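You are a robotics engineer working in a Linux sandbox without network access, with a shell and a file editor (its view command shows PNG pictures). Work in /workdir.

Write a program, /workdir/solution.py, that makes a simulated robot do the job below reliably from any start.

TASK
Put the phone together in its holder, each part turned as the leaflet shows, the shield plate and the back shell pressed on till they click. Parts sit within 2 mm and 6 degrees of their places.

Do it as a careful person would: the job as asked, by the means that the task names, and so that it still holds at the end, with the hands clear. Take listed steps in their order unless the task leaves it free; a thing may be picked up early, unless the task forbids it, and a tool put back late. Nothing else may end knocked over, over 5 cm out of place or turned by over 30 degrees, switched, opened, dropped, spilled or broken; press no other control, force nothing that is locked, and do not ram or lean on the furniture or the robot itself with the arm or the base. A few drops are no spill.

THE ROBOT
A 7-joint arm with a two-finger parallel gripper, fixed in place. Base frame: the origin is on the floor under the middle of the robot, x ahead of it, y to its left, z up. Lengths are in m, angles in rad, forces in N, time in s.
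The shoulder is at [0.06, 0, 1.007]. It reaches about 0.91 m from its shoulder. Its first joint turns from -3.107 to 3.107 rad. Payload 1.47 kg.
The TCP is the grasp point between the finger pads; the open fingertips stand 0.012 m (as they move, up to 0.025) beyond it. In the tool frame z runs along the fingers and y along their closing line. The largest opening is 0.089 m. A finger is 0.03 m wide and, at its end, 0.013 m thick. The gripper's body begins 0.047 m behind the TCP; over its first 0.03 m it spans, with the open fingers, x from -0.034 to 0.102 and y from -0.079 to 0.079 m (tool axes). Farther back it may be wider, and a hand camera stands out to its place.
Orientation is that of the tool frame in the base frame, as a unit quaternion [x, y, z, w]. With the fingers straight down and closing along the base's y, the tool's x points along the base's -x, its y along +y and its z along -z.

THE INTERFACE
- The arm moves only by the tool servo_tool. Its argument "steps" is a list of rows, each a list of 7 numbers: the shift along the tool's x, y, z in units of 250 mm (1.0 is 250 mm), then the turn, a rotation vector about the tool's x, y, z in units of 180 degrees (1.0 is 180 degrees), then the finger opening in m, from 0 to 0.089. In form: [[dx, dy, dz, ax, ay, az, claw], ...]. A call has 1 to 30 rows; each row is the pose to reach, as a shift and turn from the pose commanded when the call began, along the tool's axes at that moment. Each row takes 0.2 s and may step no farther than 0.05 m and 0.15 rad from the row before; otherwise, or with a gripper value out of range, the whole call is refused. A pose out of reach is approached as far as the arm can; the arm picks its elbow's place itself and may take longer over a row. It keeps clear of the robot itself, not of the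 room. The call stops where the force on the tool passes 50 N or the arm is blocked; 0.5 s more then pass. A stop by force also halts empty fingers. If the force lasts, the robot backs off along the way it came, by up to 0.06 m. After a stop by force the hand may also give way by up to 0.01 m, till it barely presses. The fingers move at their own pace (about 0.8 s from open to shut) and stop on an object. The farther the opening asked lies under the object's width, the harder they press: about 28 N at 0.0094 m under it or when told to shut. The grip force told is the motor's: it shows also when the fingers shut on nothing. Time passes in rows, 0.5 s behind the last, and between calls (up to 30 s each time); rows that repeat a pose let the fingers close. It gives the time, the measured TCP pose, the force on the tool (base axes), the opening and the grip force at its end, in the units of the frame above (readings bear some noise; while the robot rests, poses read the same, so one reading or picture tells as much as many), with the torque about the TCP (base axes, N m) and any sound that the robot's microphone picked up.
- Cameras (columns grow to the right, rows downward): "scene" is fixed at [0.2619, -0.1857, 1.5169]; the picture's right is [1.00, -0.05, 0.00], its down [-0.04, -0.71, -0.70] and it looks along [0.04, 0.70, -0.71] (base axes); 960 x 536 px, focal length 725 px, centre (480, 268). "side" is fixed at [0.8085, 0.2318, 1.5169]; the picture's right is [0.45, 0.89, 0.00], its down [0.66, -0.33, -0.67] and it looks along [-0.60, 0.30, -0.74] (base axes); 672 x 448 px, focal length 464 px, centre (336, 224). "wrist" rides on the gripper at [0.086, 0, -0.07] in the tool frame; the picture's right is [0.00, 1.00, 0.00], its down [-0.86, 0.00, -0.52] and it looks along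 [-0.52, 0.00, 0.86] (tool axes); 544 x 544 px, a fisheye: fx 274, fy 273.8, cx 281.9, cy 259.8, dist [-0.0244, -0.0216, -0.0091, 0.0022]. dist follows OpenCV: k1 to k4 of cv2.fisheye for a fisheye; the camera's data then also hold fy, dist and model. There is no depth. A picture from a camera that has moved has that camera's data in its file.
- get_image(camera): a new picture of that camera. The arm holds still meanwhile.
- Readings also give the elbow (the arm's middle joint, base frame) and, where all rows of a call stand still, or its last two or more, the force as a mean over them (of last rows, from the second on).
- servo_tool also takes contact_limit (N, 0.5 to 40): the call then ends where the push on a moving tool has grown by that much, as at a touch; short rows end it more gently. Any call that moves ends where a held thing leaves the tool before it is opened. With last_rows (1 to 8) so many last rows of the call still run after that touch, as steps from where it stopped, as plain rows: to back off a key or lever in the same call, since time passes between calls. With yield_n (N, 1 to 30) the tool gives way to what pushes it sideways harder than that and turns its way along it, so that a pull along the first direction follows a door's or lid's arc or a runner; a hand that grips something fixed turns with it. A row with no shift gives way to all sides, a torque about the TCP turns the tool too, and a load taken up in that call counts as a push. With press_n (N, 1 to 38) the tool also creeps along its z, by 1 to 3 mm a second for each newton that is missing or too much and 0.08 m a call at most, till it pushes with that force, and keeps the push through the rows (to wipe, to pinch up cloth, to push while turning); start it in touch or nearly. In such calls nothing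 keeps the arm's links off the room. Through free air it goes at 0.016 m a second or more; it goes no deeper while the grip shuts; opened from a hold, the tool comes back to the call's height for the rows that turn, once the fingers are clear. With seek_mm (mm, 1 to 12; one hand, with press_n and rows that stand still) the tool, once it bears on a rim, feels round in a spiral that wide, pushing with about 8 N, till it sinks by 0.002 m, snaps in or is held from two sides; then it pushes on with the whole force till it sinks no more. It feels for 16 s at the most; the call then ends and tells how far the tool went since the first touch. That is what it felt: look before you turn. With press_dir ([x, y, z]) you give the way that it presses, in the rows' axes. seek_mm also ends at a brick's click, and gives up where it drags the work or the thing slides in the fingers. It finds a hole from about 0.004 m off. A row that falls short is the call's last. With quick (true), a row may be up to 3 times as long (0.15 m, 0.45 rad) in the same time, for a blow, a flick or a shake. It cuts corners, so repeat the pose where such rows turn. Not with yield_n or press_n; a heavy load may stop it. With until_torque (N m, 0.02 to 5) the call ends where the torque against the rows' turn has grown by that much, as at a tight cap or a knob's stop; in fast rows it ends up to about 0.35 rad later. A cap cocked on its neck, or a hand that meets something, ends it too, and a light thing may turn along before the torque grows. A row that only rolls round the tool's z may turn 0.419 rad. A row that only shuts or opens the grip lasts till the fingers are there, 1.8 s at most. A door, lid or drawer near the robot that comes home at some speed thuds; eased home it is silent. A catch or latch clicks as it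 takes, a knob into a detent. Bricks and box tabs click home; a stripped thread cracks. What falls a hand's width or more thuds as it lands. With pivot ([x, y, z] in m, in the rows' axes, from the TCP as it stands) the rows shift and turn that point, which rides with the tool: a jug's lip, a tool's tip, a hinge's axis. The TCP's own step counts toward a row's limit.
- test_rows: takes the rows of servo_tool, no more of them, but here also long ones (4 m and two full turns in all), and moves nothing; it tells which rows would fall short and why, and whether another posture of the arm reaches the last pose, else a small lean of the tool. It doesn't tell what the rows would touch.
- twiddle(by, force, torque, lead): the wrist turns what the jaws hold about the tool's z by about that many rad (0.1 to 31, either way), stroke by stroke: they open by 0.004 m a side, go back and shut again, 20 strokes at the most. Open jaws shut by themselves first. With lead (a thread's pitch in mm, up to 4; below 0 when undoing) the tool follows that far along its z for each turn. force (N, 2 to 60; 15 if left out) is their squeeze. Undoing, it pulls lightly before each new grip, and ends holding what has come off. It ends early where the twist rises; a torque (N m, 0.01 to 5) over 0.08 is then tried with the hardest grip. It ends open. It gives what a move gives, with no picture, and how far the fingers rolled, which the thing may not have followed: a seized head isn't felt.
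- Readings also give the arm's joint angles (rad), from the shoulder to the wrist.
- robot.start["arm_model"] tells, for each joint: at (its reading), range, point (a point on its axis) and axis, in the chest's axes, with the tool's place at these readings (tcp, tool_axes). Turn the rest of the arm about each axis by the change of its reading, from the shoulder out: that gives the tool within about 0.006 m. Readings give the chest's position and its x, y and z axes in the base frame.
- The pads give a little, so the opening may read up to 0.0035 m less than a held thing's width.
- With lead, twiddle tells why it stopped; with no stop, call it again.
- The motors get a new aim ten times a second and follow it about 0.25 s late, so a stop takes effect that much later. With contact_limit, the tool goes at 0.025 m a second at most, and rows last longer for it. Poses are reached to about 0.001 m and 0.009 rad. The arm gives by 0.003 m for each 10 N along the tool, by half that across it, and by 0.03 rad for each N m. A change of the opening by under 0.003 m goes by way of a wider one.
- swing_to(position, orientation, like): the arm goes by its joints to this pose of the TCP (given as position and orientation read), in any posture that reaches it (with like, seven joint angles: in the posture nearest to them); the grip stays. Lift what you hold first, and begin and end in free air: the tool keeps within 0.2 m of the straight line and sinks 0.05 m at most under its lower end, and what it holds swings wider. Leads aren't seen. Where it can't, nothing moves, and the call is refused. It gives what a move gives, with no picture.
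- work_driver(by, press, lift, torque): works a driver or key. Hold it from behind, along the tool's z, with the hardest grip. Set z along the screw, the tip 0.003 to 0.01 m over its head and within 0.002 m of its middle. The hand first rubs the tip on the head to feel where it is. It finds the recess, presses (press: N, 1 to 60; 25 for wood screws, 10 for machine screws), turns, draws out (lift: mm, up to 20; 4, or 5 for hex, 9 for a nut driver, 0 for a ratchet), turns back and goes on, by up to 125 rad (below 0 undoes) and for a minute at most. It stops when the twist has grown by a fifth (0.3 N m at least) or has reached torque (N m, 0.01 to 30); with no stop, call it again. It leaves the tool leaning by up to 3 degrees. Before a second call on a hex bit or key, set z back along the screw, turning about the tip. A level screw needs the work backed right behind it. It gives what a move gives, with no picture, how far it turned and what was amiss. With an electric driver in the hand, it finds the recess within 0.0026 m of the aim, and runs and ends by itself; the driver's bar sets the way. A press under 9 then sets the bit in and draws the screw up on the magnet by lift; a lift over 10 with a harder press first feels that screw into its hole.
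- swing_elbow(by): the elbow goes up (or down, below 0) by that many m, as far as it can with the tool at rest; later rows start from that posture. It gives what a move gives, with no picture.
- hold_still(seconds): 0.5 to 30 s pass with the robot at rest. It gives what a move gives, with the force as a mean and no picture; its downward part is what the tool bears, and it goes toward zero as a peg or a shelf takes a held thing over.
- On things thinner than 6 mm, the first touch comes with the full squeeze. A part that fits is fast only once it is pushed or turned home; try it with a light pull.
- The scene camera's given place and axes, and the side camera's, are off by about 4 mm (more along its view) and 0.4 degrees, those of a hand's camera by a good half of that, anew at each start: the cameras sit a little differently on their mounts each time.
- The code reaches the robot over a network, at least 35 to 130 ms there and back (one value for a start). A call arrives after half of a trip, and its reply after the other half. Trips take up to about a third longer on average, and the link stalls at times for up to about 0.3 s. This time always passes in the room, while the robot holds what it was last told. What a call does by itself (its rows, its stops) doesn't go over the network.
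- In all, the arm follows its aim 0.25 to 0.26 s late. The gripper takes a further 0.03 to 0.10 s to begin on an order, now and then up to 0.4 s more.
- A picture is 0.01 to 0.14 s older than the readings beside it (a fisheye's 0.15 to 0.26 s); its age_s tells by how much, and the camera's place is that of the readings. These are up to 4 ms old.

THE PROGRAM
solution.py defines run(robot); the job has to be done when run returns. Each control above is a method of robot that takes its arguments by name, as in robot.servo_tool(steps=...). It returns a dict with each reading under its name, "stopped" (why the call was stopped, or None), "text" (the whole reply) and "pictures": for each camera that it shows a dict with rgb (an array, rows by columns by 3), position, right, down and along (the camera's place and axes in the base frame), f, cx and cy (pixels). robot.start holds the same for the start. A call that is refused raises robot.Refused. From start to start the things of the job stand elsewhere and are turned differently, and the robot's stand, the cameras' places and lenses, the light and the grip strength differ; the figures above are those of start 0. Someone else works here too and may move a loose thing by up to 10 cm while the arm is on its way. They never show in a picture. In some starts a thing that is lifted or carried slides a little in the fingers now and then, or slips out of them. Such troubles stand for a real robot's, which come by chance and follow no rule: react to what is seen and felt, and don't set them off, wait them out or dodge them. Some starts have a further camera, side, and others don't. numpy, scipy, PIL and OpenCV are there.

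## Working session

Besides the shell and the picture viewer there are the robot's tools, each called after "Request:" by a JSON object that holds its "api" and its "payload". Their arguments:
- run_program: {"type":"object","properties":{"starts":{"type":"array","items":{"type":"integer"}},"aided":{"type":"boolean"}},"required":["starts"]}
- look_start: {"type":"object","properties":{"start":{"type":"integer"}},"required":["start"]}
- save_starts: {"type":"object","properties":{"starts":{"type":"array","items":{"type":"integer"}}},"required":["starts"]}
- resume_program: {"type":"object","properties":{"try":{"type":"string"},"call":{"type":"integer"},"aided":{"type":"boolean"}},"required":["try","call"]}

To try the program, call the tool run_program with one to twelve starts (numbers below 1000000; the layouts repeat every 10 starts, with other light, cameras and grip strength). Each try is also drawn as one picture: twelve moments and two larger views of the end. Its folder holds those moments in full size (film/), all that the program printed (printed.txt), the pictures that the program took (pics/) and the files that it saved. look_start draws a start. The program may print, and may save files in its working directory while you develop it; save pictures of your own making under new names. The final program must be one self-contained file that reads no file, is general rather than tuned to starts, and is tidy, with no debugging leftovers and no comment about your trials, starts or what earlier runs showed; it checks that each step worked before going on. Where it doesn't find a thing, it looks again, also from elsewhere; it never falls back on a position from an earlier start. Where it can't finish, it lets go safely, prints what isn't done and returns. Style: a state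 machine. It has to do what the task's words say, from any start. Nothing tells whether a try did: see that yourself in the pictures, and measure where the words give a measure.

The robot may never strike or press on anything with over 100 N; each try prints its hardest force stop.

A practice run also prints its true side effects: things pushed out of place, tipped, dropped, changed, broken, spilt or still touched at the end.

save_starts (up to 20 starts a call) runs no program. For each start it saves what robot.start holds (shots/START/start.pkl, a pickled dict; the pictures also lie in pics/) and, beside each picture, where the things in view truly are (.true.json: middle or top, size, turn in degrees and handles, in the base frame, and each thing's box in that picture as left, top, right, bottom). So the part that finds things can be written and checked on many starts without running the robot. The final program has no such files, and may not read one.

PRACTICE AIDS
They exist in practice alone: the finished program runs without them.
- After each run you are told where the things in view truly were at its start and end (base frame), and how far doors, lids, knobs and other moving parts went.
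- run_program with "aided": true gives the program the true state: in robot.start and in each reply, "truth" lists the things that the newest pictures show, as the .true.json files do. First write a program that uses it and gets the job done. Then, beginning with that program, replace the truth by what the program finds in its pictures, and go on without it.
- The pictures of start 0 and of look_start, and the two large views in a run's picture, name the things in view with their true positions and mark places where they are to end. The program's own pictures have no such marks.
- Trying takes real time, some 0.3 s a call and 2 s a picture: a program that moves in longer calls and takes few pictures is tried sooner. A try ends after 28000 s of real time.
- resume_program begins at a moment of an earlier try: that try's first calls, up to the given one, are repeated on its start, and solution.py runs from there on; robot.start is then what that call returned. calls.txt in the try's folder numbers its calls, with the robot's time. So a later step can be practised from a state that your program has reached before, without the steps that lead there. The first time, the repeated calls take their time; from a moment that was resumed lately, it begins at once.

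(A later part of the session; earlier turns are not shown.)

```bash
cd /workdir; ls; wc -l dev/s*.py; cat dev/build.sh
```

```text
dev
final_candidate_1.py
pics
runs
shots
solution.py
start0
v
  185 dev/s1_geom.py
  118 dev/s2_models.py
  220 dev/s3_vis.py
  114 dev/s3b_bench.py
  238 dev/s3c_parts.py
  169 dev/s4_arm.py
  232 dev/s5_plan.py
  423 dev/s6_main.py
   79 dev/s7_dev.py
   10 dev/sheet.py
 1788 total
#!/bin/bash
cd /workdir/dev; cat $(ls s1_geom.py s2_models.py s3_vis.py s3b_bench.py s3c_parts.py s4_arm.py s5_plan.py 2>/dev/null) "$@" > ../solution.py
```

```bash
cd /workdir/dev; cat s6_main.py
```

```text
# ---------------------------------------------------------------------------- the job

OVERVIEWS = [(70, 40, 330, 15), (160, 70, 300, 15), (-20, 40, 330, 15), (-110, 40, 330, 15)]
FRAME_VIEWS = [(150, 90, 90, -20), (150, 10, 120, 0), (75, 50, 120, 0), (70, 0, 150, 30), (-15, 10, 120, 0),
               (-15, 70, 120, 0), (-90, 50, 120, 0)]
TRAY_VIEWS = {(150, 200): [(side, 50, 150) for side in (-135, -45, 45, 135)],
              (150, 250): [(side, 60, 170) for side in (100, 10, -80)]}
MOST_VISITS = {"find_bench": 3, "calibrate": 3, "search": 16, "inspect": 50, "shove": 8, "push_home": 3}
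RELEASE_GAP, SQUARED = 1.6, 0.0003
LIGHT_PRESS, FIRM_PRESS, HARD_PRESS = 2.5, 6.0, 10.0
PRESS_SPOTS = (0, 0, -35, 35, 0, -35, 35, 0)
# Shifts along and across the frame. It ends off the middle, so that a part that hasn't dropped in
# is seen to be out of place.
WIGGLE = [(0, 1), (0, -1), (0, 0), (1, 0), (-1, 0), (0, 0), (0.7, 0.7)]


class Assembly:
    """The state machine: each state is a method that does one step and returns the next state."""

    def __init__(self, robot):
        self.hand = Hand(robot)
        self.left = list(ORDER)
        self.visits = collections.Counter()
        self.wide_views = [View(robot.start["pictures"]["scene"]),
                           View(robot.start["pictures"]["wrist"], opening=self.hand.opening)]
        self.cruise = self.hand.pose[2, 3]
        self.mat = self.plates = self.bench = self.grip = self.expected = None
        self.failed, self.nudges = [], 0
        self.heard, self.clicked = 0, False

    @property
    def name(self):
        return self.left[0] if self.left else None

    @property
    def shape(self):
        return SHAPES[self.name]

    def run(self):
        state = self.find_bench
        while state is not None:
            key = state.__name__, self.name
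            self.visits[key] += 1
            if self.visits[key] > MOST_VISITS.get(key[0], 16):
                state = self.finish
            try:
                state = state()
            except self.hand.robot.Refused as refusal:
                print(f"The robot refused a move: {refusal}")
                state = self.report if state == self.finish else self.finish

    # ------------------------------------------------------------------------ looking

    def look_at(self, target, side, ahead, height, tilt=0.0):
        """A picture from one side of a target; `side` is the wrist's swivel."""
        self.hand.claw = WIDE_OPEN
        self.hand.travel(viewpoint(target, bearing(target) + side, ahead, height, tilt), self.cruise, rest=STILL)
        return self.hand.look()

    def look_round(self, target, count, ahead=55, height=110, face=UP):
        """Pictures of a face from sides that lie well apart; they are other sides each time."""
        height = max(height, self.bench.frame[2, 3] + 103 - target[2])
        tools = {side: viewpoint(target, bearing(target) + side, ahead, height) for side in range(-150, 151, 10)}
        sides = [side for side, tool in tools.items() if roomy(self.bench, tool)] or [0]
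        sides = [side for side in sides if unit((tools[side] @ HAND_CAMERA)[:3, 3] - target) @ face > 0.15] or sides
        wanted = swivel(self.hand.aim) + 40 * (self.visits["search", self.name] % 3)
        chosen = [min(sides, key=lambda side: abs(side - wanted))]
        while len(chosen) < count:
            chosen.append(max(sides, key=lambda side: min(130, *(abs(wrap(side - other)) for other in chosen))
                              - 0.1 * abs(side - chosen[-1])))
        return [self.look_at(target, side, ahead, height) for side in sorted(chosen, reverse=chosen[0] > chosen[-1])]

    def record(self, name, placed, expected):
        """Notes where a part lies. The camera block looks the same both ways, so it is named as expected."""
        if name == CAMERA and placed[:3, 0] @ expected[:3, 0] < 0:
            placed = flipped(name, placed)
        level = None if self.bench.in_frame(placed) else lies_flat(self.bench, name, placed)
        self.bench.parts[name] = placed if level is None else level

    # ------------------------------------------------------------------------ finding the work

    def find_bench(self):
        """Finds the mat in the wide views, and the holder and the trays on it."""
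        self.mat = find_mat(self.wide_views)
        if self.mat is None:
            for side in (120, 40, -40, -120):
                here = self.hand.aim[:3, 3]
                self.hand.move(pointing_down(here, bearing(here) + side, 30), rest=STILL)
                self.wide_views.append(self.hand.look())
            return self.find_bench
        centre = self.mat[:3, 3]
        for where in OVERVIEWS[:2 * self.visits["find_bench", self.name]]:
            self.wide_views.append(self.look_at(centre, *where))
            self.cruise = centre[2] + 80
        self.plates = find_plates(self.wide_views[2:], self.mat)
        if len(self.plates) < 1 + len(TRAYS):
            return self.find_bench
        samples = [from_above(view, self.plates[size][:3, 3], 50, 2) for view in self.wide_views[2:] for size in TRAYS]
        self.hand.gain = TRAY_GREY / np.median(np.vstack([rgb[clear] for rgb, clear in samples]), 0)
        return self.calibrate

    def calibrate(self):
        """Measures the phone's frame, and with it how the hand camera sits on its mount."""
        rough = self.plates[HOLDER_SIZE] @ shift(z=FRAME_HEIGHT)
        more = 12 * (self.visits["calibrate", self.name] - 1)
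        views = [self.look_at(rough[:3, 3], side - more, ahead, height + more, tilt)
                 for side, ahead, height, tilt in FRAME_VIEWS]
        both = [refine(FRAME, guess, views[1::2], (8, 4, 2), (guess, [10, 10, 5, 1e-4, 1e-4, 0.1]))
                for guess in (rough, rough @ turn("z", 180))]
        frame = min(both, key=lambda found: misfit(found[1]))[0]
        frame, mount, matches = calibrate(FRAME, frame, views)
        if misfit(matches) > FRAME_MISFIT_LIMIT:
            return self.calibrate
        self.hand.mount = mount
        self.bench = Bench(self.mat, pose(frame[:3, 3]) @ turn("z", heading(frame)))
        self.cruise = frame[2, 3] + 48
        return self.survey

    def survey(self):
        """Measures the trays and looks for every part on them."""
        for size, wheres in TRAY_VIEWS.items():
            centre = self.plates[size][:3, 3]
            views = [self.look_at(centre, *where) for where in wheres]
            self.bench.add_tray(size, self.plates[size], views)
            for name in TRAYS[size]:
                placed = locate(self.bench, name, views, centre, 130)
                if placed is not None:
                    self.record(name, placed, self.bench.stands[name])
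        return self.next_part

    def next_part(self):
        if not self.left:
            return self.finish
        self.failed, self.nudges = [], 0
        self.heard, self.clicked = len(self.hand.sounds), False
        self.expected = self.bench.parts.get(self.name, self.bench.stands[self.name])
        return self.inspect

    def inspect(self):
        """Measures the part where it is expected, and decides what it needs."""
        bench, name = self.bench, self.name
        centre = apply(self.expected, self.shape.middle)
        views = self.look_round(centre, 2 if lean(self.expected) < 5 else 3, face=self.expected[:3, 2])
        placed, left = fit(bench, name, self.expected, views)
        if left > MISFIT_LIMIT[name] + allowance(placed) or not rests(bench, name, placed):
            placed = locate(bench, name, views, centre, 45, lenient=False)
        if placed is None:
            bench.parts.pop(name, None)
            return self.search
        self.record(name, placed, self.expected)
        self.expected = bench.parts[name]
        if seated(bench, name) and (self.clicked or name not in CLIPPED):
            return self.part_done
        sideways, turned, _ = seat_error(bench, name)
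        most_turn, most_nudges = {SHIELD: (15, len(PRESS_SPOTS)), SHELL: (1.5, 3), SIM: (0, 0)}.get(name, (15, 3))
        near = sideways < 8 and abs(turned) < most_turn and lean(placed) < 45
        return self.nudge if near and self.nudges < most_nudges else self.pick

    def search(self):
        """Looks for a part that isn't where it should be: round about first, then all over the mat."""
        bench = self.bench
        places = [self.expected, bench.stands[self.name], bench.frame,
                  *[bench.mat @ shift(x, y) for x, y in ((-220, -60), (-220, 60), (0, -80), (220, -60), (220, 60))]]
        centre = np.array([*places[(self.visits["search", self.name] - 1) % len(places)][:2, 3], bench.level])
        placed = locate(bench, self.name, self.look_round(centre, 4, 50, 160), centre, 125)
        if placed is None:
            return self.search
        self.record(self.name, placed, self.expected)
        self.expected = bench.parts[self.name]
        return self.inspect

    # ------------------------------------------------------------------------ moving a part

    def pick(self):
        """Takes the part, after a last look from above the grip."""
        bench, hand, name = self.bench, self.hand, self.name
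        grip = plan_grip(bench, name, self.failed)
        if grip is None:
            return self.shove
        hand.claw, self.nudges = WIDE_OPEN, 0
        if not hand.travel(shift(z=30) @ grip.tool, self.cruise, rest=STILL):
            self.failed.append(grip.tool)
            return self.inspect
        planned = bench.parts[name]
        spread = [4, 4, 0.05, 0.002, 0.002, 0.2] if lean(planned) < 1 else [0.5, 0.5, 0.5, 0.02, 0.02, 0.02]
        placed, left = fit(bench, name, planned, [hand.look()], spread)
        moved = np.linalg.norm((placed - planned)[:3, 3])
        if moved > 1.5 or left > MISFIT_LIMIT[name] + 0.4:
            return self.inspect

        hand.claw = grip.opening
        down = (hand.approach(grip.tool @ shift(z=-18), 8, step=8, rest=1)
                and hand.approach(grip.tool @ shift(z=-2.5), 6, step=3)
                and hand.move(grip.tool, step=1, rest=1))
        if down:
            hand.settle(grip.tool, 0.6, 0.3, 8)
            if grip.depth < 4:
                hand.push(-UP, 2.0, 3)
            hand.grip(grip.width - (8 if grip.depth > SURE_DEPTH else 5), 4)
        if not down or not hand.holds(grip.width):
            self.failed.append(grip.tool)
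            return self.back_off
        self.grip = grip
        off = twist(inverse(hand.pose) @ grip.tool)
        grip.held = pose(off[:3] * [1, 0, 1], off[3:] * [0, 1, 0]) @ grip.held
        if not bench.in_frame(grip.target):
            return self.set_down
        self.measure_held(hand.look(), [2, 2, 0.1, 0.01, 0.01, 0.1 if name == SIM else SQUARED])
        return self.insert if name == SIM else self.lay_in

    def measure_held(self, view, spread):
        placed, left = fit(self.bench, self.name, self.hand.pose @ self.grip.held, [view], spread, coarse=True)
        self.grip.held = inverse(self.hand.pose) @ placed
        return left

    def carry(self, goal):
        """Takes the held part to a pose, just clear of all on the way; returns whether it is still held."""
        hand, grip = self.hand, self.grip
        way = np.linspace(hand.aim[:3, 3], goal[:3, 3], 40)
        reach = round(max(self.shape.size.max() / 2, grip.width / 2 + FINGER_THICK) + 25)
        ground = Relief(self.bench, way.mean(0), np.linalg.norm(way[0] - way[-1]) / 2 + reach, self.name, 2.0)
        lowest = np.vstack([hand_points(grip.width, grip.width), apply(grip.held, self.shape.corners)])
        hang = -min((lowest @ tool[2, :3]).min() for tool in (*hand.path(goal), turn("x", 180)))
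        self.bench.parts.pop(self.name, None)
        arrived = hand.travel(goal, ground.at(way, reach).max() + hang + 5, rest=STILL)
        self.expected = hand.pose @ grip.held
        return arrived and hand.holds(grip.width)

    def let_go(self):
        """Opens the fingers a little and draws them back."""
        hand = self.hand
        hand.grip(max(hand.opening, self.grip.width) + 5, 2)
        hand.move(hand.aim @ shift(z=-14), step=5)
        self.grip = None

    def back_off(self):
        """After a grip that failed: frees the fingers and looks again."""
        hand = self.hand
        hand.grip(max(hand.claw, hand.opening + 6), 2)
        hand.move(hand.aim @ shift(z=-20), step=5)
        self.grip = None
        return self.inspect

    def lost(self):
        """The part has left the fingers: it should lie under them."""
        print(f"The {self.name} slipped out of the fingers.")
        if self.grip.depth < SURE_DEPTH:
            self.failed.append(self.grip.tool)
        self.grip = None
        middle = apply(self.expected, self.shape.middle)
        below = Relief(self.bench, middle, 3, self.name).heights.max()
        self.expected = pose([*middle[:2], below]) @ turn("z", heading(self.expected))
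        self.hand.move(shift(z=15) @ self.hand.aim, step=8)
        return self.inspect

    def set_down(self):
        """Puts the part on a stand, or on a free spot, to take it anew."""
        hand, grip = self.hand, self.grip
        goal = release_pose(Relief(self.bench, grip.target[:3, 3], 150, self.name), self.name, grip, grip.target)
        if not self.carry(shift(z=7) @ goal):
            return self.lost
        if hand.approach(goal, 3, step=1.5):
            hand.settle(goal, 0.6, 0.6, 6)
        self.let_go()
        self.expected, self.failed = grip.target, []
        return self.inspect

    def lay_in(self):
        """Brings the part over its seat, measures both once more, and lets it go."""
        bench, hand, grip, name = self.bench, self.hand, self.grip, self.name
        ground = Relief(bench, grip.target[:3, 3], 150, name)
        if not self.carry(shift(z=3) @ release_pose(ground, name, grip, grip.target, RELEASE_GAP)):
            return self.lost
        view = hand.look()
        self.measure_held(view, [0.15, 0.15, 4, 0.03, 0.03, SQUARED])
        frame, _ = refine(FRAME, bench.frame, [view], (1.0,), (bench.frame, [0.2, 0.2, 0.1, 0.001, 0.001, 0.002]),
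                          [(self.shape, hand.pose @ grip.held), *bench.things()[2:]])
        goal = release_pose(ground, name, grip, frame @ shift(*SEATS[name]), RELEASE_GAP)
        hand.move(goal, step=1)
        hand.settle(goal, 0.25, 0.8)
        self.let_go()
        self.expected, self.failed = grip.target, []
        return self.inspect

    def touch(self, tool):
        """Sets the shut fingers down lightly at a pose."""
        hand = self.hand
        hand.claw = 0.0
        return (hand.travel(shift(z=12) @ tool, self.cruise) and hand.move(shift(z=2.5) @ tool, step=3, rest=1)
                and hand.rub(LIGHT_PRESS))

    def lift_off(self):
        self.hand.move(shift(z=4) @ self.hand.aim, step=1)
        self.hand.move(shift(z=12) @ self.hand.aim, step=4)

    def nudge(self):
        """Slides a part that rides on an edge of its seat till it drops in, and presses it on if it has catches."""
        bench, hand, name = self.bench, self.hand, self.name
        way = (apply(bench.seat(name), self.shape.middle) - apply(bench.parts[name], self.shape.middle)) * [1, 1, 0]
        tool = touch_pose(bench, name, way, PRESS_SPOTS[self.nudges] if name == SHIELD else 0)
        self.nudges += 1
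        if tool is None:
            return self.pick
        heard = len(hand.sounds)
        wiggle = (-1) ** self.nudges * np.array(WIGGLE) @ bench.frame[:3, :2].T
        if self.touch(tool):
            if name in CLIPPED:
                hand.rub(LIGHT_PRESS, way)
                hand.rub(FIRM_PRESS, *2.0 * wiggle)
                hand.rub(HARD_PRESS)
            else:
                hand.rub(LIGHT_PRESS, way + 1.2 * unit(way), *(way + 1.3 * wiggle))
        self.lift_off()
        self.clicked = any(hand.sounds[self.heard:]) and all(hand.sounds[heard:][-1:])
        self.expected = bench.seat(name) @ shift(z=0.5)
        return self.inspect

    def shove(self):
        """Drags a part that can't be taken where it lies a little toward open ground."""
        bench, name = self.bench, self.name
        self.failed, self.nudges = [], 0
        for way in drag_ways(bench, name):
            tool = touch_pose(bench, name, way)
            if tool is not None:
                if self.touch(tool):
                    self.hand.rub(LIGHT_PRESS, way)
                self.lift_off()
                self.expected = pose(way) @ bench.parts[name]
                break
        return self.inspect

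    # ------------------------------------------------------------------------ the sim carrier

    def nose(self):
        """The middle of the held carrier's front edge, in the frame's axes."""
        return apply(inverse(self.bench.frame) @ self.hand.pose @ self.grip.held, SIM_NOSE)

    def nose_at(self, y, z):
        """The tool pose that holds the carrier level, with its nose at this place before the slot."""
        return self.bench.frame @ pose(np.array([SEATS[SIM][0], y, z]) - SIM_NOSE) @ inverse(self.grip.held)

    def insert(self):
        """Slides the carrier half way into its slot, and feels that the slot bears it."""
        hand, axes = self.hand, self.bench.frame[:3, :3]
        slot = SEATS[SIM][2] + SIM_NOSE[2]
        if not self.carry(self.nose_at(SLOT_WALL - 8, slot + 14)):
            return self.lost
        hand.move(self.nose_at(SLOT_WALL - 4, slot), step=4, rest=STILL)
        self.measure_held(hand.look(), [0.15, 0.15, 4, 0.05, 0.02, 0.05])
        for height in slot + np.array([0, 0.9, -0.6, 0.3, 1.8, -1.2]):
            hand.move(self.nose_at(SLOT_WALL - 2.5, height), step=2)
            hand.settle(self.nose_at(SLOT_WALL - 1.2, height), 0.35, 0.3, 25)
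            before = hand.aim
            hand.send([pose(3.5 * axes[:, 1]) @ before])
            if self.nose()[1] > SLOT_WALL + 1.5 and hand.force @ axes[:, 1] > -2 and self.slide_in(height):
                self.let_go()
                return self.push_home
            hand.move(before, step=3)
            if not hand.holds(self.grip.width):
                self.expected = hand.pose @ self.grip.held
                return self.lost
        self.grip.target = self.bench.stands[SIM]
        return self.set_down

    def slide_in(self, height):
        hand, axes = self.hand, self.bench.frame[:3, :3]
        for _ in range(12):
            error = np.array([SEATS[SIM][0], SIM_LET_GO, height]) - self.nose()
            if error[1] < 0.5 or hand.force @ axes[:, 1] < -5:
                break
            hand.send([pose(axes @ [error[0] / 2, min(error[1], 2), error[2] / 2]) @ hand.aim])
        if self.nose()[1] < SIM_LET_GO - 3:
            return False
        level, lifts = hand.aim, []
        for drop in (0, 1.2, 2.4):
            hand.send([shift(z=-drop) @ level] * 5)
            lifts.append(hand.force[2])
            if lifts[-1] - lifts[0] > 1.3:
                break
        hand.send([level] * 2)
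        return lifts[-1] - lifts[0] > 1.3

    def push_home(self):
        """Pushes the carrier's head with the shut fingers till it stops at the frame."""
        hand, frame = self.hand, self.bench.frame

        def front_at(y):
            return pointing_down(apply(frame, [SEATS[SIM][0], y - FINGER_HALF, tip_reach(0) - 1.5]), heading(frame) + 90)

        hand.move(shift(z=15) @ front_at(SIM_LET_GO - 33), step=4)
        hand.grip(0, 2)
        hand.move(front_at(SIM_LET_GO - 33), step=4)
        hand.settle(front_at(SIM_LET_GO - 30), 0.6, 0.5, 6)
        hand.push(frame[:3, 1], 5 * self.visits["push_home", SIM], 30)
        front = apply(inverse(frame) @ hand.pose, [FINGER_HALF, 0, tip_reach(0)])[1]
        hand.move(front_at(front - 10), shift(z=25) @ front_at(front - 10), step=5)
        if abs(front - (SEATS[SIM][1] + SHAPES[SIM].low[1])) < 0.9:
            return self.part_done
        self.expected = frame @ shift(SEATS[SIM][0], front - SHAPES[SIM].low[1], SEATS[SIM][2])
        return self.push_home if front < SLOT_WALL - 2 else self.search

    # ------------------------------------------------------------------------ ending

    def part_done(self):
        print(f"The {self.name} is in its place.")
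        self.left.pop(0)
        return self.next_part

    def finish(self):
        """Puts down what is held and takes the hand clear."""
        hand = self.hand
        if self.grip is not None:
            self.grip.target = free_spot(self.bench, self.name, hand.aim[:3, 3])
            self.set_down()
        hand.travel(shift(z=max(0, self.cruise + 120 - hand.aim[2, 3])) @ hand.aim, self.cruise)
        return self.report

    def report(self):
        print("Not done: " + ", ".join(self.left) + "." if self.left else "The phone is put together.")


def run(robot):
    Assembly(robot).run()
```

```bash
cd /workdir/dev; cat s4_arm.py s5_plan.py
```

```text
# ---------------------------------------------------------------------------- the arm

def pointing_down(position, facing, tilt=0.0, roll=0.0):
    """Tool pose with the camera's side toward `facing`; a tilt above 0 raises the camera, a roll one finger."""
    return pose(position) @ turn("z", facing) @ turn("x", 180 + roll) @ turn("y", tilt)


def facing_of(tool):
    return np.degrees(np.arctan2(tool[1, 1], tool[0, 1])) + 90


def tilt_of(tool):
    return np.degrees(np.arctan2(tool[2, 0], -tool[2, 2]))


def roll_of(tool):
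    return -np.degrees(np.arcsin(np.clip(tool[2, 1], -1, 1)))


def bearing(position):
    """Direction of a point as the shoulder sees it."""
    return np.degrees(np.arctan2(position[1], position[0] - SHOULDER[0]))


def in_reach(tool):
    """Whether the arm takes this pose with both its elbow and its wrist still bent."""
    x, y, _ = apply(inverse(tool), SHOULDER)
    wrist = apply(tool, WRIST_ASIDE * unit([x, y, 0]) - WRIST_BEHIND * UP) - SHOULDER
    stretch = np.linalg.norm(wrist)
    if not 150 < stretch < UPPER_ARM + FOREARM - 17:
        return False
    dip = np.arccos((stretch ** 2 + FOREARM ** 2 - UPPER_ARM ** 2) / (2 * stretch * FOREARM)) - np.arcsin(wrist[2] / stretch)
    tool_dip = np.arctan2(-tool[2, 2], tool[:3, 2] @ unit(wrist * [1, 1, 0]))
    return np.degrees(tool_dip - dip) > FOREARM_KINK + 4


def swivel(tool):
    """How far the wrist is turned from facing straight away from the robot."""
    return wrap(facing_of(tool) - bearing(tool[:3, 3]))


def viewpoint(target, facing, ahead, height, tilt=0.0):
    """Tool pose that puts the camera above a target and ahead of it, looking back at it."""
    camera = apply(pose(target) @ turn("z", facing), [ahead, 0, height])
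    return pointing_down(camera, facing, tilt) @ pose(-HAND_CAMERA[:3, 3])


class Hand:
    """The arm and its gripper. `aim` is the pose last commanded and `claw` the opening."""

    def __init__(self, robot):
        self.robot = robot
        self.reading = robot.start
        self.aim = self.pose
        self.claw = WIDE_OPEN
        self.mount, self.gain = np.eye(4), 1.0
        self.sounds = []

    @property
    def pose(self):
        return pose(1000 * np.asarray(self.reading["position"]),
                    Rotation.from_quat(self.reading["orientation"]).as_rotvec())

    @property
    def opening(self):
        return 1000 * self.reading["grip_width"]

    @property
    def force(self):
        return np.asarray(self.reading["contact_force"], float)

    @property
    def tip_height(self):
        return self.pose[2, 3] - tip_reach(self.opening)

    def _listen(self, reply):
        """Notes each catch that takes as True, and each one that lets go as False."""
        self.sounds += [sound != "pop" for sound in re.findall("snap|click|pop", str(reply.get("heard")))]

    def send(self, path, **options):
        """Runs through the poses; returns whether it got to the end."""
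        for first in range(0, len(path), 20):
            rows = path[first:first + 20]
            steps = [twist(inverse(self.aim) @ row) / np.repeat([250, np.pi], 3) for row in rows]
            self.reading = self.robot.servo_tool(
                steps=[[*map(float, step), self.claw / 1000] for step in steps], **options)
            self._listen(self.reading)
            if self.reading["stopped"] or "out of reach" in self.reading["text"]:
                self.aim = self.pose
                return False
            self.aim = rows[-1]
        return True

    def path(self, *goals, step=30.0):
        """Poses along straight lines; the wrist turns the way that keeps it within its range."""
        def state(tool):
            return np.array([*tool[:3, 3], swivel(tool), tilt_of(tool), roll_of(tool)])

        rows, start = [], state(self.aim)
        for goal in map(state, goals):
            change = goal - start
            swing = change[3] + wrap(bearing(goal) - bearing(start))
            count = int(max(np.linalg.norm(change[:3]) / step, np.linalg.norm([swing, *change[4:]]) / 6.0)) + 1
            for *position, turned, tilt, roll in np.linspace(start, goal, count + 1)[1:]:
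                rows.append(pointing_down(position, turned + bearing(position), tilt, roll))
            start = goal
        return rows

    def move(self, *goals, step=30.0, rest=0, **options):
        rows = self.path(*goals, step=step)
        return self.send(rows + rows[-1:] * rest, **options)

    def travel(self, goal, height, **options):
        """Goes up, across with the TCP at least at that height, and down to the goal."""
        over = [shift(z=max(height - tool[2, 3], 0)) @ tool for tool in (self.aim, goal)]
        if over[0][2, 3] > self.aim[2, 3] + 1 and not self.move(over[0], step=12):
            return False
        awkward = not all(map(in_reach, self.path(over[1])))
        upright = [pointing_down(tool[:3, 3], facing_of(tool)) for tool in over if awkward]
        return self.move(*upright, over[1], over[1], goal, **options)

    def approach(self, goal, limit, **options):
        """Moves unless it meets something. It goes on after a stop that leaves no push behind."""
        return (self.move(goal, contact_limit=limit, **options)
                or np.linalg.norm(self.force) < 2 and self.move(goal, contact_limit=limit, **options))

    def settle(self, goal, across=0.2, up=0.3, tries=30):
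        """The joints move in small jumps: aims anew till the reading is close to the goal."""
        for k in range(tries):
            error = twist(inverse(self.pose) @ goal)
            slack = 1 + max(0, k - 12) / 12
            if (np.abs(error) < slack * np.array([across, across, up, 0.008, 0.008, across / 60])).all():
                return True
            push = self.force @ self.pose[:3, :3]
            error = np.clip(error, *np.outer([-1, 1], np.repeat([4, 0.05], 3)))
            error[:3] = np.where((np.abs(push) > 2.5) & (push * error[:3] < 0), 0.3 * np.sign(push), error[:3])
            wobble = 0.002 * np.array([np.sin(2.4 * k), np.cos(1.7 * k), 0])
            if not self.send([self.aim @ pose(0.7 * error[:3], 0.5 * error[3:] + wobble)]):
                return False
        return False

    def push(self, direction, force, reach):
        """Creeps along a direction till it pushes with that force; returns whether it came to that."""
        for _ in range(int(reach)):
            lacking = force + self.force @ direction
            stride = 2.0 if 6 < lacking < force - 3 else 1.0
            if not self.send([pose(stride * direction) @ self.aim]) or -self.force @ direction >= force:
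                return True
        return False

    def rub(self, force, *offsets):
        """Slides through level offsets from here, or stands still, while it presses down with that force."""
        done = self.move(*[pose(offset) @ self.aim for offset in offsets or [(0, 0, 0)]], step=0.7, rest=5, press_n=force)
        self.aim = shift(z=self.pose[2, 3] - SPRING * self.force[2] - self.aim[2, 3]) @ self.aim
        return done

    def grip(self, claw, rest=1):
        self.claw = float(np.clip(claw, 0, WIDE_OPEN))
        return self.send([self.aim] * rest)

    def holds(self, width):
        return self.reading["grasp_force"] > 3 and abs(self.opening - width) < 3

    def look(self):
        reply = self.robot.get_image(camera="wrist")
        self._listen(reply)
        return View(reply["pictures"]["wrist"], self.mount, self.opening, self.gain)


# ---------------------------------------------------------------------------- planning grips

FINGER_HALF, FINGER_THICK = 15.0, 13.0
FULL_DEPTH, SURE_DEPTH, CORNER_DEPTH, LEAST_DEPTH = 7.5, 6.5, 1.7, 1.4
LOWEST_TILT, HIGHEST_TILT = -30.0, 70.0
SIM_AHEAD = 22.0
BODY = np.array(np.meshgrid(np.linspace(-36, 104, 11), np.linspace(-81, 81, 11), [-43])).reshape(3, -1).T


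@dataclasses.dataclass
class Grip:
    """A way to take a part and where to put it. `held` is the part's pose in the tool's axes."""
    tool: np.ndarray
    held: np.ndarray
    width: float
    opening: float
    depth: float
    cost: float
    target: np.ndarray = None


@functools.cache
def hand_points(shut, opened):
    """Points on the hand, in the tool's axes, as the fingers go from one opening to the other."""
    across = np.linspace(shut / 2, opened / 2 + FINGER_THICK, 9)
    x, y, z = np.meshgrid(np.linspace(-FINGER_HALF, FINGER_HALF, 13), [*across, *-across], [0, -5, -12, -24])
    outside = (z == 0) | (np.abs(x) == FINGER_HALF) | (np.abs(y) == across[-1])
    return np.vstack([np.column_stack([x[outside], y[outside], z[outside] + tip_reach(shut)]), BODY])


def clearance(ground, points, margin=1.0):
    return (points[..., 2] - ground.at(points, margin)).min(-1)


def roomy(bench, tool):
    """Whether the wrist can take this pose, with the hand over the mat or just beyond it."""
    slant = abs(tilt_of(tool)) + abs(roll_of(tool))
    spread = np.abs(apply(inverse(bench.mat) @ tool, BODY)[:, :2]).max(0)
    return (abs(swivel(tool)) <= (MOST_SWIVEL if slant < 36 else 100) and tilt_of(tool) > LOWEST_TILT - 1
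            and in_reach(tool) and (spread < np.divide(MAT_SIZE, 2) + (90, 40)).all())


def squared(bench, name, placed):
    """The ways to name a part's axes: a round part has several, with its y level."""
    if name != MOTOR:
        return [placed]
    if lean(placed) < 1:
        return [pose(placed[:3, 3]) @ turn("z", heading(bench.frame) + spin) for spin in (0, 30, 60)]
    return [placed @ turn("z", np.degrees(np.arctan2(placed[2, 1], placed[2, 0])))]


def grip_cost(tool, width, depth, gap):
    return (6 * max(0, 2.4 - depth) + 0.6 * max(0, FULL_DEPTH + 0.8 - depth) + 2 / gap + 0.02 * width
            + 0.015 * abs(tilt_of(tool)) + (swivel(tool) / 170) ** 4)


def corner_grips(bench, name, placed):
    """Ways to pinch a part that lies flat with the fingers' corners, which hold a thin edge best."""
    shape = SHAPES[name]
    middle = apply(placed, shape.middle)
    ground = Relief(bench, middle, 150, name)
    under = np.array([*middle[:2], ground.at(middle)])
    outline = draw_flat(shape, pose(-shape.middle), 70, 0.25)[0] > 0
    tilts = (-20, 20) if lean(placed) < 1 else (LOWEST_TILT,) if lean(placed) > 170 else ()
    for quarter, tilt, gap in itertools.product((1, 3) if name == SIM else range(4), tilts, (3.5, 1.5)):
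        width = 0.25 * outline.take(len(outline) // 2, 1 - quarter % 2).sum()
        tool = (pointing_down(under, heading(placed) + 90 * quarter, tilt)
                @ shift(FINGER_HALF * np.sign(tilt), 0, -tip_reach(width)))
        if (width < WIDE_OPEN - 10 and roomy(bench, tool)
                and clearance(ground, apply(tool, hand_points(width, width + 2 * gap))) > -0.3):
            yield Grip(tool, inverse(tool) @ placed, width, width + 2 * gap, CORNER_DEPTH,
                       grip_cost(tool, width, CORNER_DEPTH, gap) + 1)


def grips(bench, name, placed, quarters=range(4), offsets=None):
    """All the ways to close the fingers on two sides of a part, each as deep as there is room."""
    shape = SHAPES[name]
    middle = apply(placed, shape.middle)
    ground = Relief(bench, middle, 150, name)
    stand = min(bench.stands.values(), key=lambda top: np.linalg.norm(top[:3, 3] - middle))[:3, 3]
    on_stand = lean(placed) < 1 and abs(placed[2, 3] - stand[2]) < 1
    for (rank, part), quarter in itertools.product(enumerate(squared(bench, name, placed)), quarters):
        square = part @ turn("z", 90 * quarter) @ turn("x", 180)
        width, length = shape.size[1 - quarter % 2], shape.size[quarter % 2]
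        reach = FINGER_HALF + length / 2 - 3
        aheads = np.arange(-(reach // 2), reach // 2 + 1) * 2.0 if offsets is None else np.array(offsets)
        aheads = aheads[np.abs(aheads) < 30]
        for tilt in [0] if lean(placed) < 1 else np.arange(LOWEST_TILT, 41, 5 if lean(placed) < 100 else 30):
            tool = pointing_down(middle, facing_of(square), tilt, roll_of(square))
            if width > WIDE_OPEN - 10 or abs(roll_of(square)) > 30 or not roomy(bench, tool):
                continue
            edges = apply(inverse(tool) @ part, skin(shape)[0] + shape.middle)
            sides = [edges[sign * edges[:, 1] > width / 2 - 4] for sign in (-1, 1)]
            for aside, gap in itertools.product({0.0, on_stand * (stand - middle) @ tool[:3, 1]}, (3.5, 1.5)):
                opening = width + 2 * (abs(aside) + gap)
                if opening > WIDE_OPEN:
                    continue
                advances = np.arange(-6, shape.size[2] / 2 + FULL_DEPTH + 0.1, 0.5) - tip_reach(width)
                shifts = np.stack(np.broadcast_arrays(-aheads[:, None], aside, advances), -1)
                points = apply(tool, hand_points(width, round(opening, 1)))
                room = clearance(ground, points + (shifts @ tool[:3, :3].T)[:, :, None])
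                for ahead, ways, rooms in zip(aheads, shifts, room):
                    last = np.argmax(np.append(rooms, -1) < 0) - 1
                    way = ways[last] + min(rooms[last], 0.5) * UP
                    pinched = [side[(np.abs(side[:, 0] + ahead) < FINGER_HALF)
                                    & (side[:, 2] - way[2] < tip_reach(width))] for side in sides]
                    if last < 0 or min(map(len, pinched)) < 3:
                        continue
                    depth = tip_reach(width) + way[2] - max(side[:, 2].min() for side in pinched)
                    cover = min(np.ptp(side[:, 0]) for side in pinched)
                    cost = (grip_cost(tool, width, depth, gap) + 0.4 * max(0, 8 - cover) + 0.06 * abs(ahead)
                            + 0.3 * max(0, abs(ahead) - 10) + 0.15 * abs(aside) + 0.4 * (rank > 0))
                    if depth >= LEAST_DEPTH:
                        held = inverse(tool @ pose(way * [1, 0, 1])) @ part
                        yield Grip(tool @ pose(way), held, width, opening, depth, cost)


def release_pose(ground, name, grip, target, gap=0.5):
    """The lowest tool pose that has the held part over a target, as level as the wrist allows."""
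    shape = SHAPES[name]
    square = target @ inverse(grip.held)
    tool = pointing_down([0, 0, 0], facing_of(square), np.clip(tilt_of(square), LOWEST_TILT, HIGHEST_TILT))
    tool[:3, 3] = apply(target, shape.middle) - apply(tool @ grip.held, shape.middle)
    part = apply(tool @ grip.held, skin(shape)[0] + shape.middle)
    room = min(clearance(ground, apply(tool, hand_points(grip.width, grip.width + 6))), clearance(ground, part, 0))
    return shift(z=gap - room) @ tool


def best_grip(bench, name, ways, targets, most_lean, most_drop):
    """The cheapest of these grips that also brings the part down on one of the targets."""
    best, least = None, np.inf
    ways = sorted(ways, key=lambda way: way.cost)
    for target in targets:
        ground = Relief(bench, target[:3, 3], 150, name)
        for way in itertools.takewhile(lambda way: way.cost < least, ways):
            tool = release_pose(ground, name, way, target)
            let_go = tool @ way.held
            drop = apply(let_go, SHAPES[name].corners)[:, 2].min() - target[2, 3]
            cost = (way.cost + 0.4 * min(drop, most_drop - 5) + 0.1 * lean(let_go) + 0.01 * abs(tilt_of(tool))
                    + (swivel(tool) / 170) ** 4)
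            if cost < least and lean(let_go) <= most_lean and drop <= most_drop and roomy(bench, tool):
                best, least = dataclasses.replace(way, target=target), cost
    return best


def seat_grips(bench, name, placed):
    """Grips that suit the seat; the sim carrier is held by its head, nose first."""
    return grips(bench, name, placed, [1], [SIM_AHEAD]) if name == SIM else grips(bench, name, placed)


def free_stands(bench, name):
    """Poses on free stands, the part's own first, in which the fingers can reach well down its sides."""
    own = bench.stands[name]
    for stand in sorted(bench.stands.values(), key=lambda top: np.linalg.norm(top - own)):
        for placed in (stand, stand @ turn("z", 90)):
            outline = apply(placed, skin(SHAPES[name])[0] + SHAPES[name].middle) * [1, 1, 0] + stand[2, 3] * UP
            if (clearance(Relief(bench, stand[:3, 3], 80, name), outline, 3) > -0.3
                    and any(way.depth > SURE_DEPTH for way in seat_grips(bench, name, placed))):
                yield placed


def free_spot(bench, name, near):
    """A level place on a tray or the mat, close by and as far as need be from any edge or thing."""
    ground = Relief(bench, near, 130, name, 2.0)
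    points = ground.points
    even = (ground.at(points, 2) - ground.at(points, -2) < 0.2) & (ground.heights < bench.level + 3)
    even &= (np.abs(apply(inverse(bench.mat), points)[..., :2]) < np.divide(MAT_SIZE, 2) - 20).all(-1)
    room = 2.0 * cv2.distanceTransform(np.pad(even, 1).astype(np.uint8), cv2.DIST_L2, 5)[1:-1, 1:-1]
    worth = np.minimum(room, SHAPES[name].size.max() / 2 + 22) - 0.06 * np.linalg.norm(points - near, axis=-1)
    return pose(points.reshape(-1, 3)[np.argmax(worth)]) @ turn("z", heading(bench.frame))


def plan_grip(bench, name, failed=()):
    """The next move with a part: to its seat if it can be held well, else to a stand, else onto its back."""
    def untried(ways):
        return [way for way in ways if all(np.abs(way.tool - tool)[:3, :3].max() > 0.15 for tool in failed)]

    placed, seat = bench.parts[name], [bench.seat(name)]
    near = name != SIM and bench.in_frame(placed)
    direct = untried(seat_grips(bench, name, placed)) if lean(placed) < (30 if near else 1) else []
    grip = best_grip(bench, name, [way for way in direct if near or way.depth > SURE_DEPTH], seat, 3, 20)
    if grip is None:
        ways = untried([*grips(bench, name, placed), *corner_grips(bench, name, placed)])
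        for stand in free_stands(bench, name) if ways and lean(placed) < 60 else []:
            grip = best_grip(bench, name, ways, [stand], 3, 6)
            if grip is not None:
                break
        if grip is None and lean(placed) < 1:
            grip = best_grip(bench, name, direct, seat, 3, 20)
        if grip is None:
            spot = free_spot(bench, name, placed[:3, 3])
            grip = best_grip(bench, name, ways, [spot @ turn("z", a) for a in range(0, 360, 20)], 88, 30)
    return grip


def drag_ways(bench, name):
    """Short level ways to drag a part along, first those that end farthest from anything in its way."""
    shape, placed = SHAPES[name], bench.parts[name]
    middle = apply(placed, shape.middle)
    ground = Relief(bench, middle, 120, name, 2.0)
    walls = ground.points[ground.heights > apply(placed, shape.corners)[:, 2].min() + 2]

    def worth(way):
        room = np.linalg.norm((walls - middle - way)[:, :2], axis=1).min(initial=shape.size.max() / 2 + 22)
        return room - 0.05 * np.linalg.norm(middle + way - bench.seat(name)[:3, 3])

    ways = [apply(turn("z", angle), [length, 0, 0]) for angle in range(0, 360, 30) for length in (8, 16)]
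    return sorted(ways, key=worth, reverse=True)[:10]


def touch_pose(bench, name, way, along=0.0):
    """Where the shut fingers rest on the part alone and can take it along that way; None if nowhere."""
    shape = SHAPES[name]
    middle = apply(bench.parts[name], shape.middle + [along, 0, 0])
    ground = Relief(bench, middle, 150, name)
    points = apply(bench.parts[name], skin(shape)[0] + shape.middle)
    grid = np.array([(x, y, 0.0) for x in range(-26, 27, 2) for y in range(-26, 27, 2)])
    best, most = None, -0.8
    for quarter in range(4):
        tool = pointing_down(middle, heading(bench.frame) + 90 * quarter)
        local = apply(inverse(tool), points)[None] - grid[:, None]
        under = (np.abs(local[..., :2]) < (FINGER_HALF - 2, FINGER_THICK - 2)).all(-1)
        shifts = grid @ tool[:3, :3].T
        shifts[:, 2] = np.where(under, points[:, 2], 0).max(1) + tip_reach(0) - middle[2]
        hand = apply(tool, hand_points(0, 0))[None] + shifts[:, None]
        room = np.min([clearance(ground, hand + share * way * [1, 1, 0], 2) for share in np.linspace(0, 1, 5)], 0)
        worth = np.minimum(room, 1.5) - 0.02 * np.linalg.norm(grid, axis=1) - 0.1 * (swivel(tool) / 170) ** 2
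        if worth.max() > most and roomy(bench, tool):
            best, most = pose(shifts[np.argmax(worth)]) @ tool, worth.max()
    return best
```

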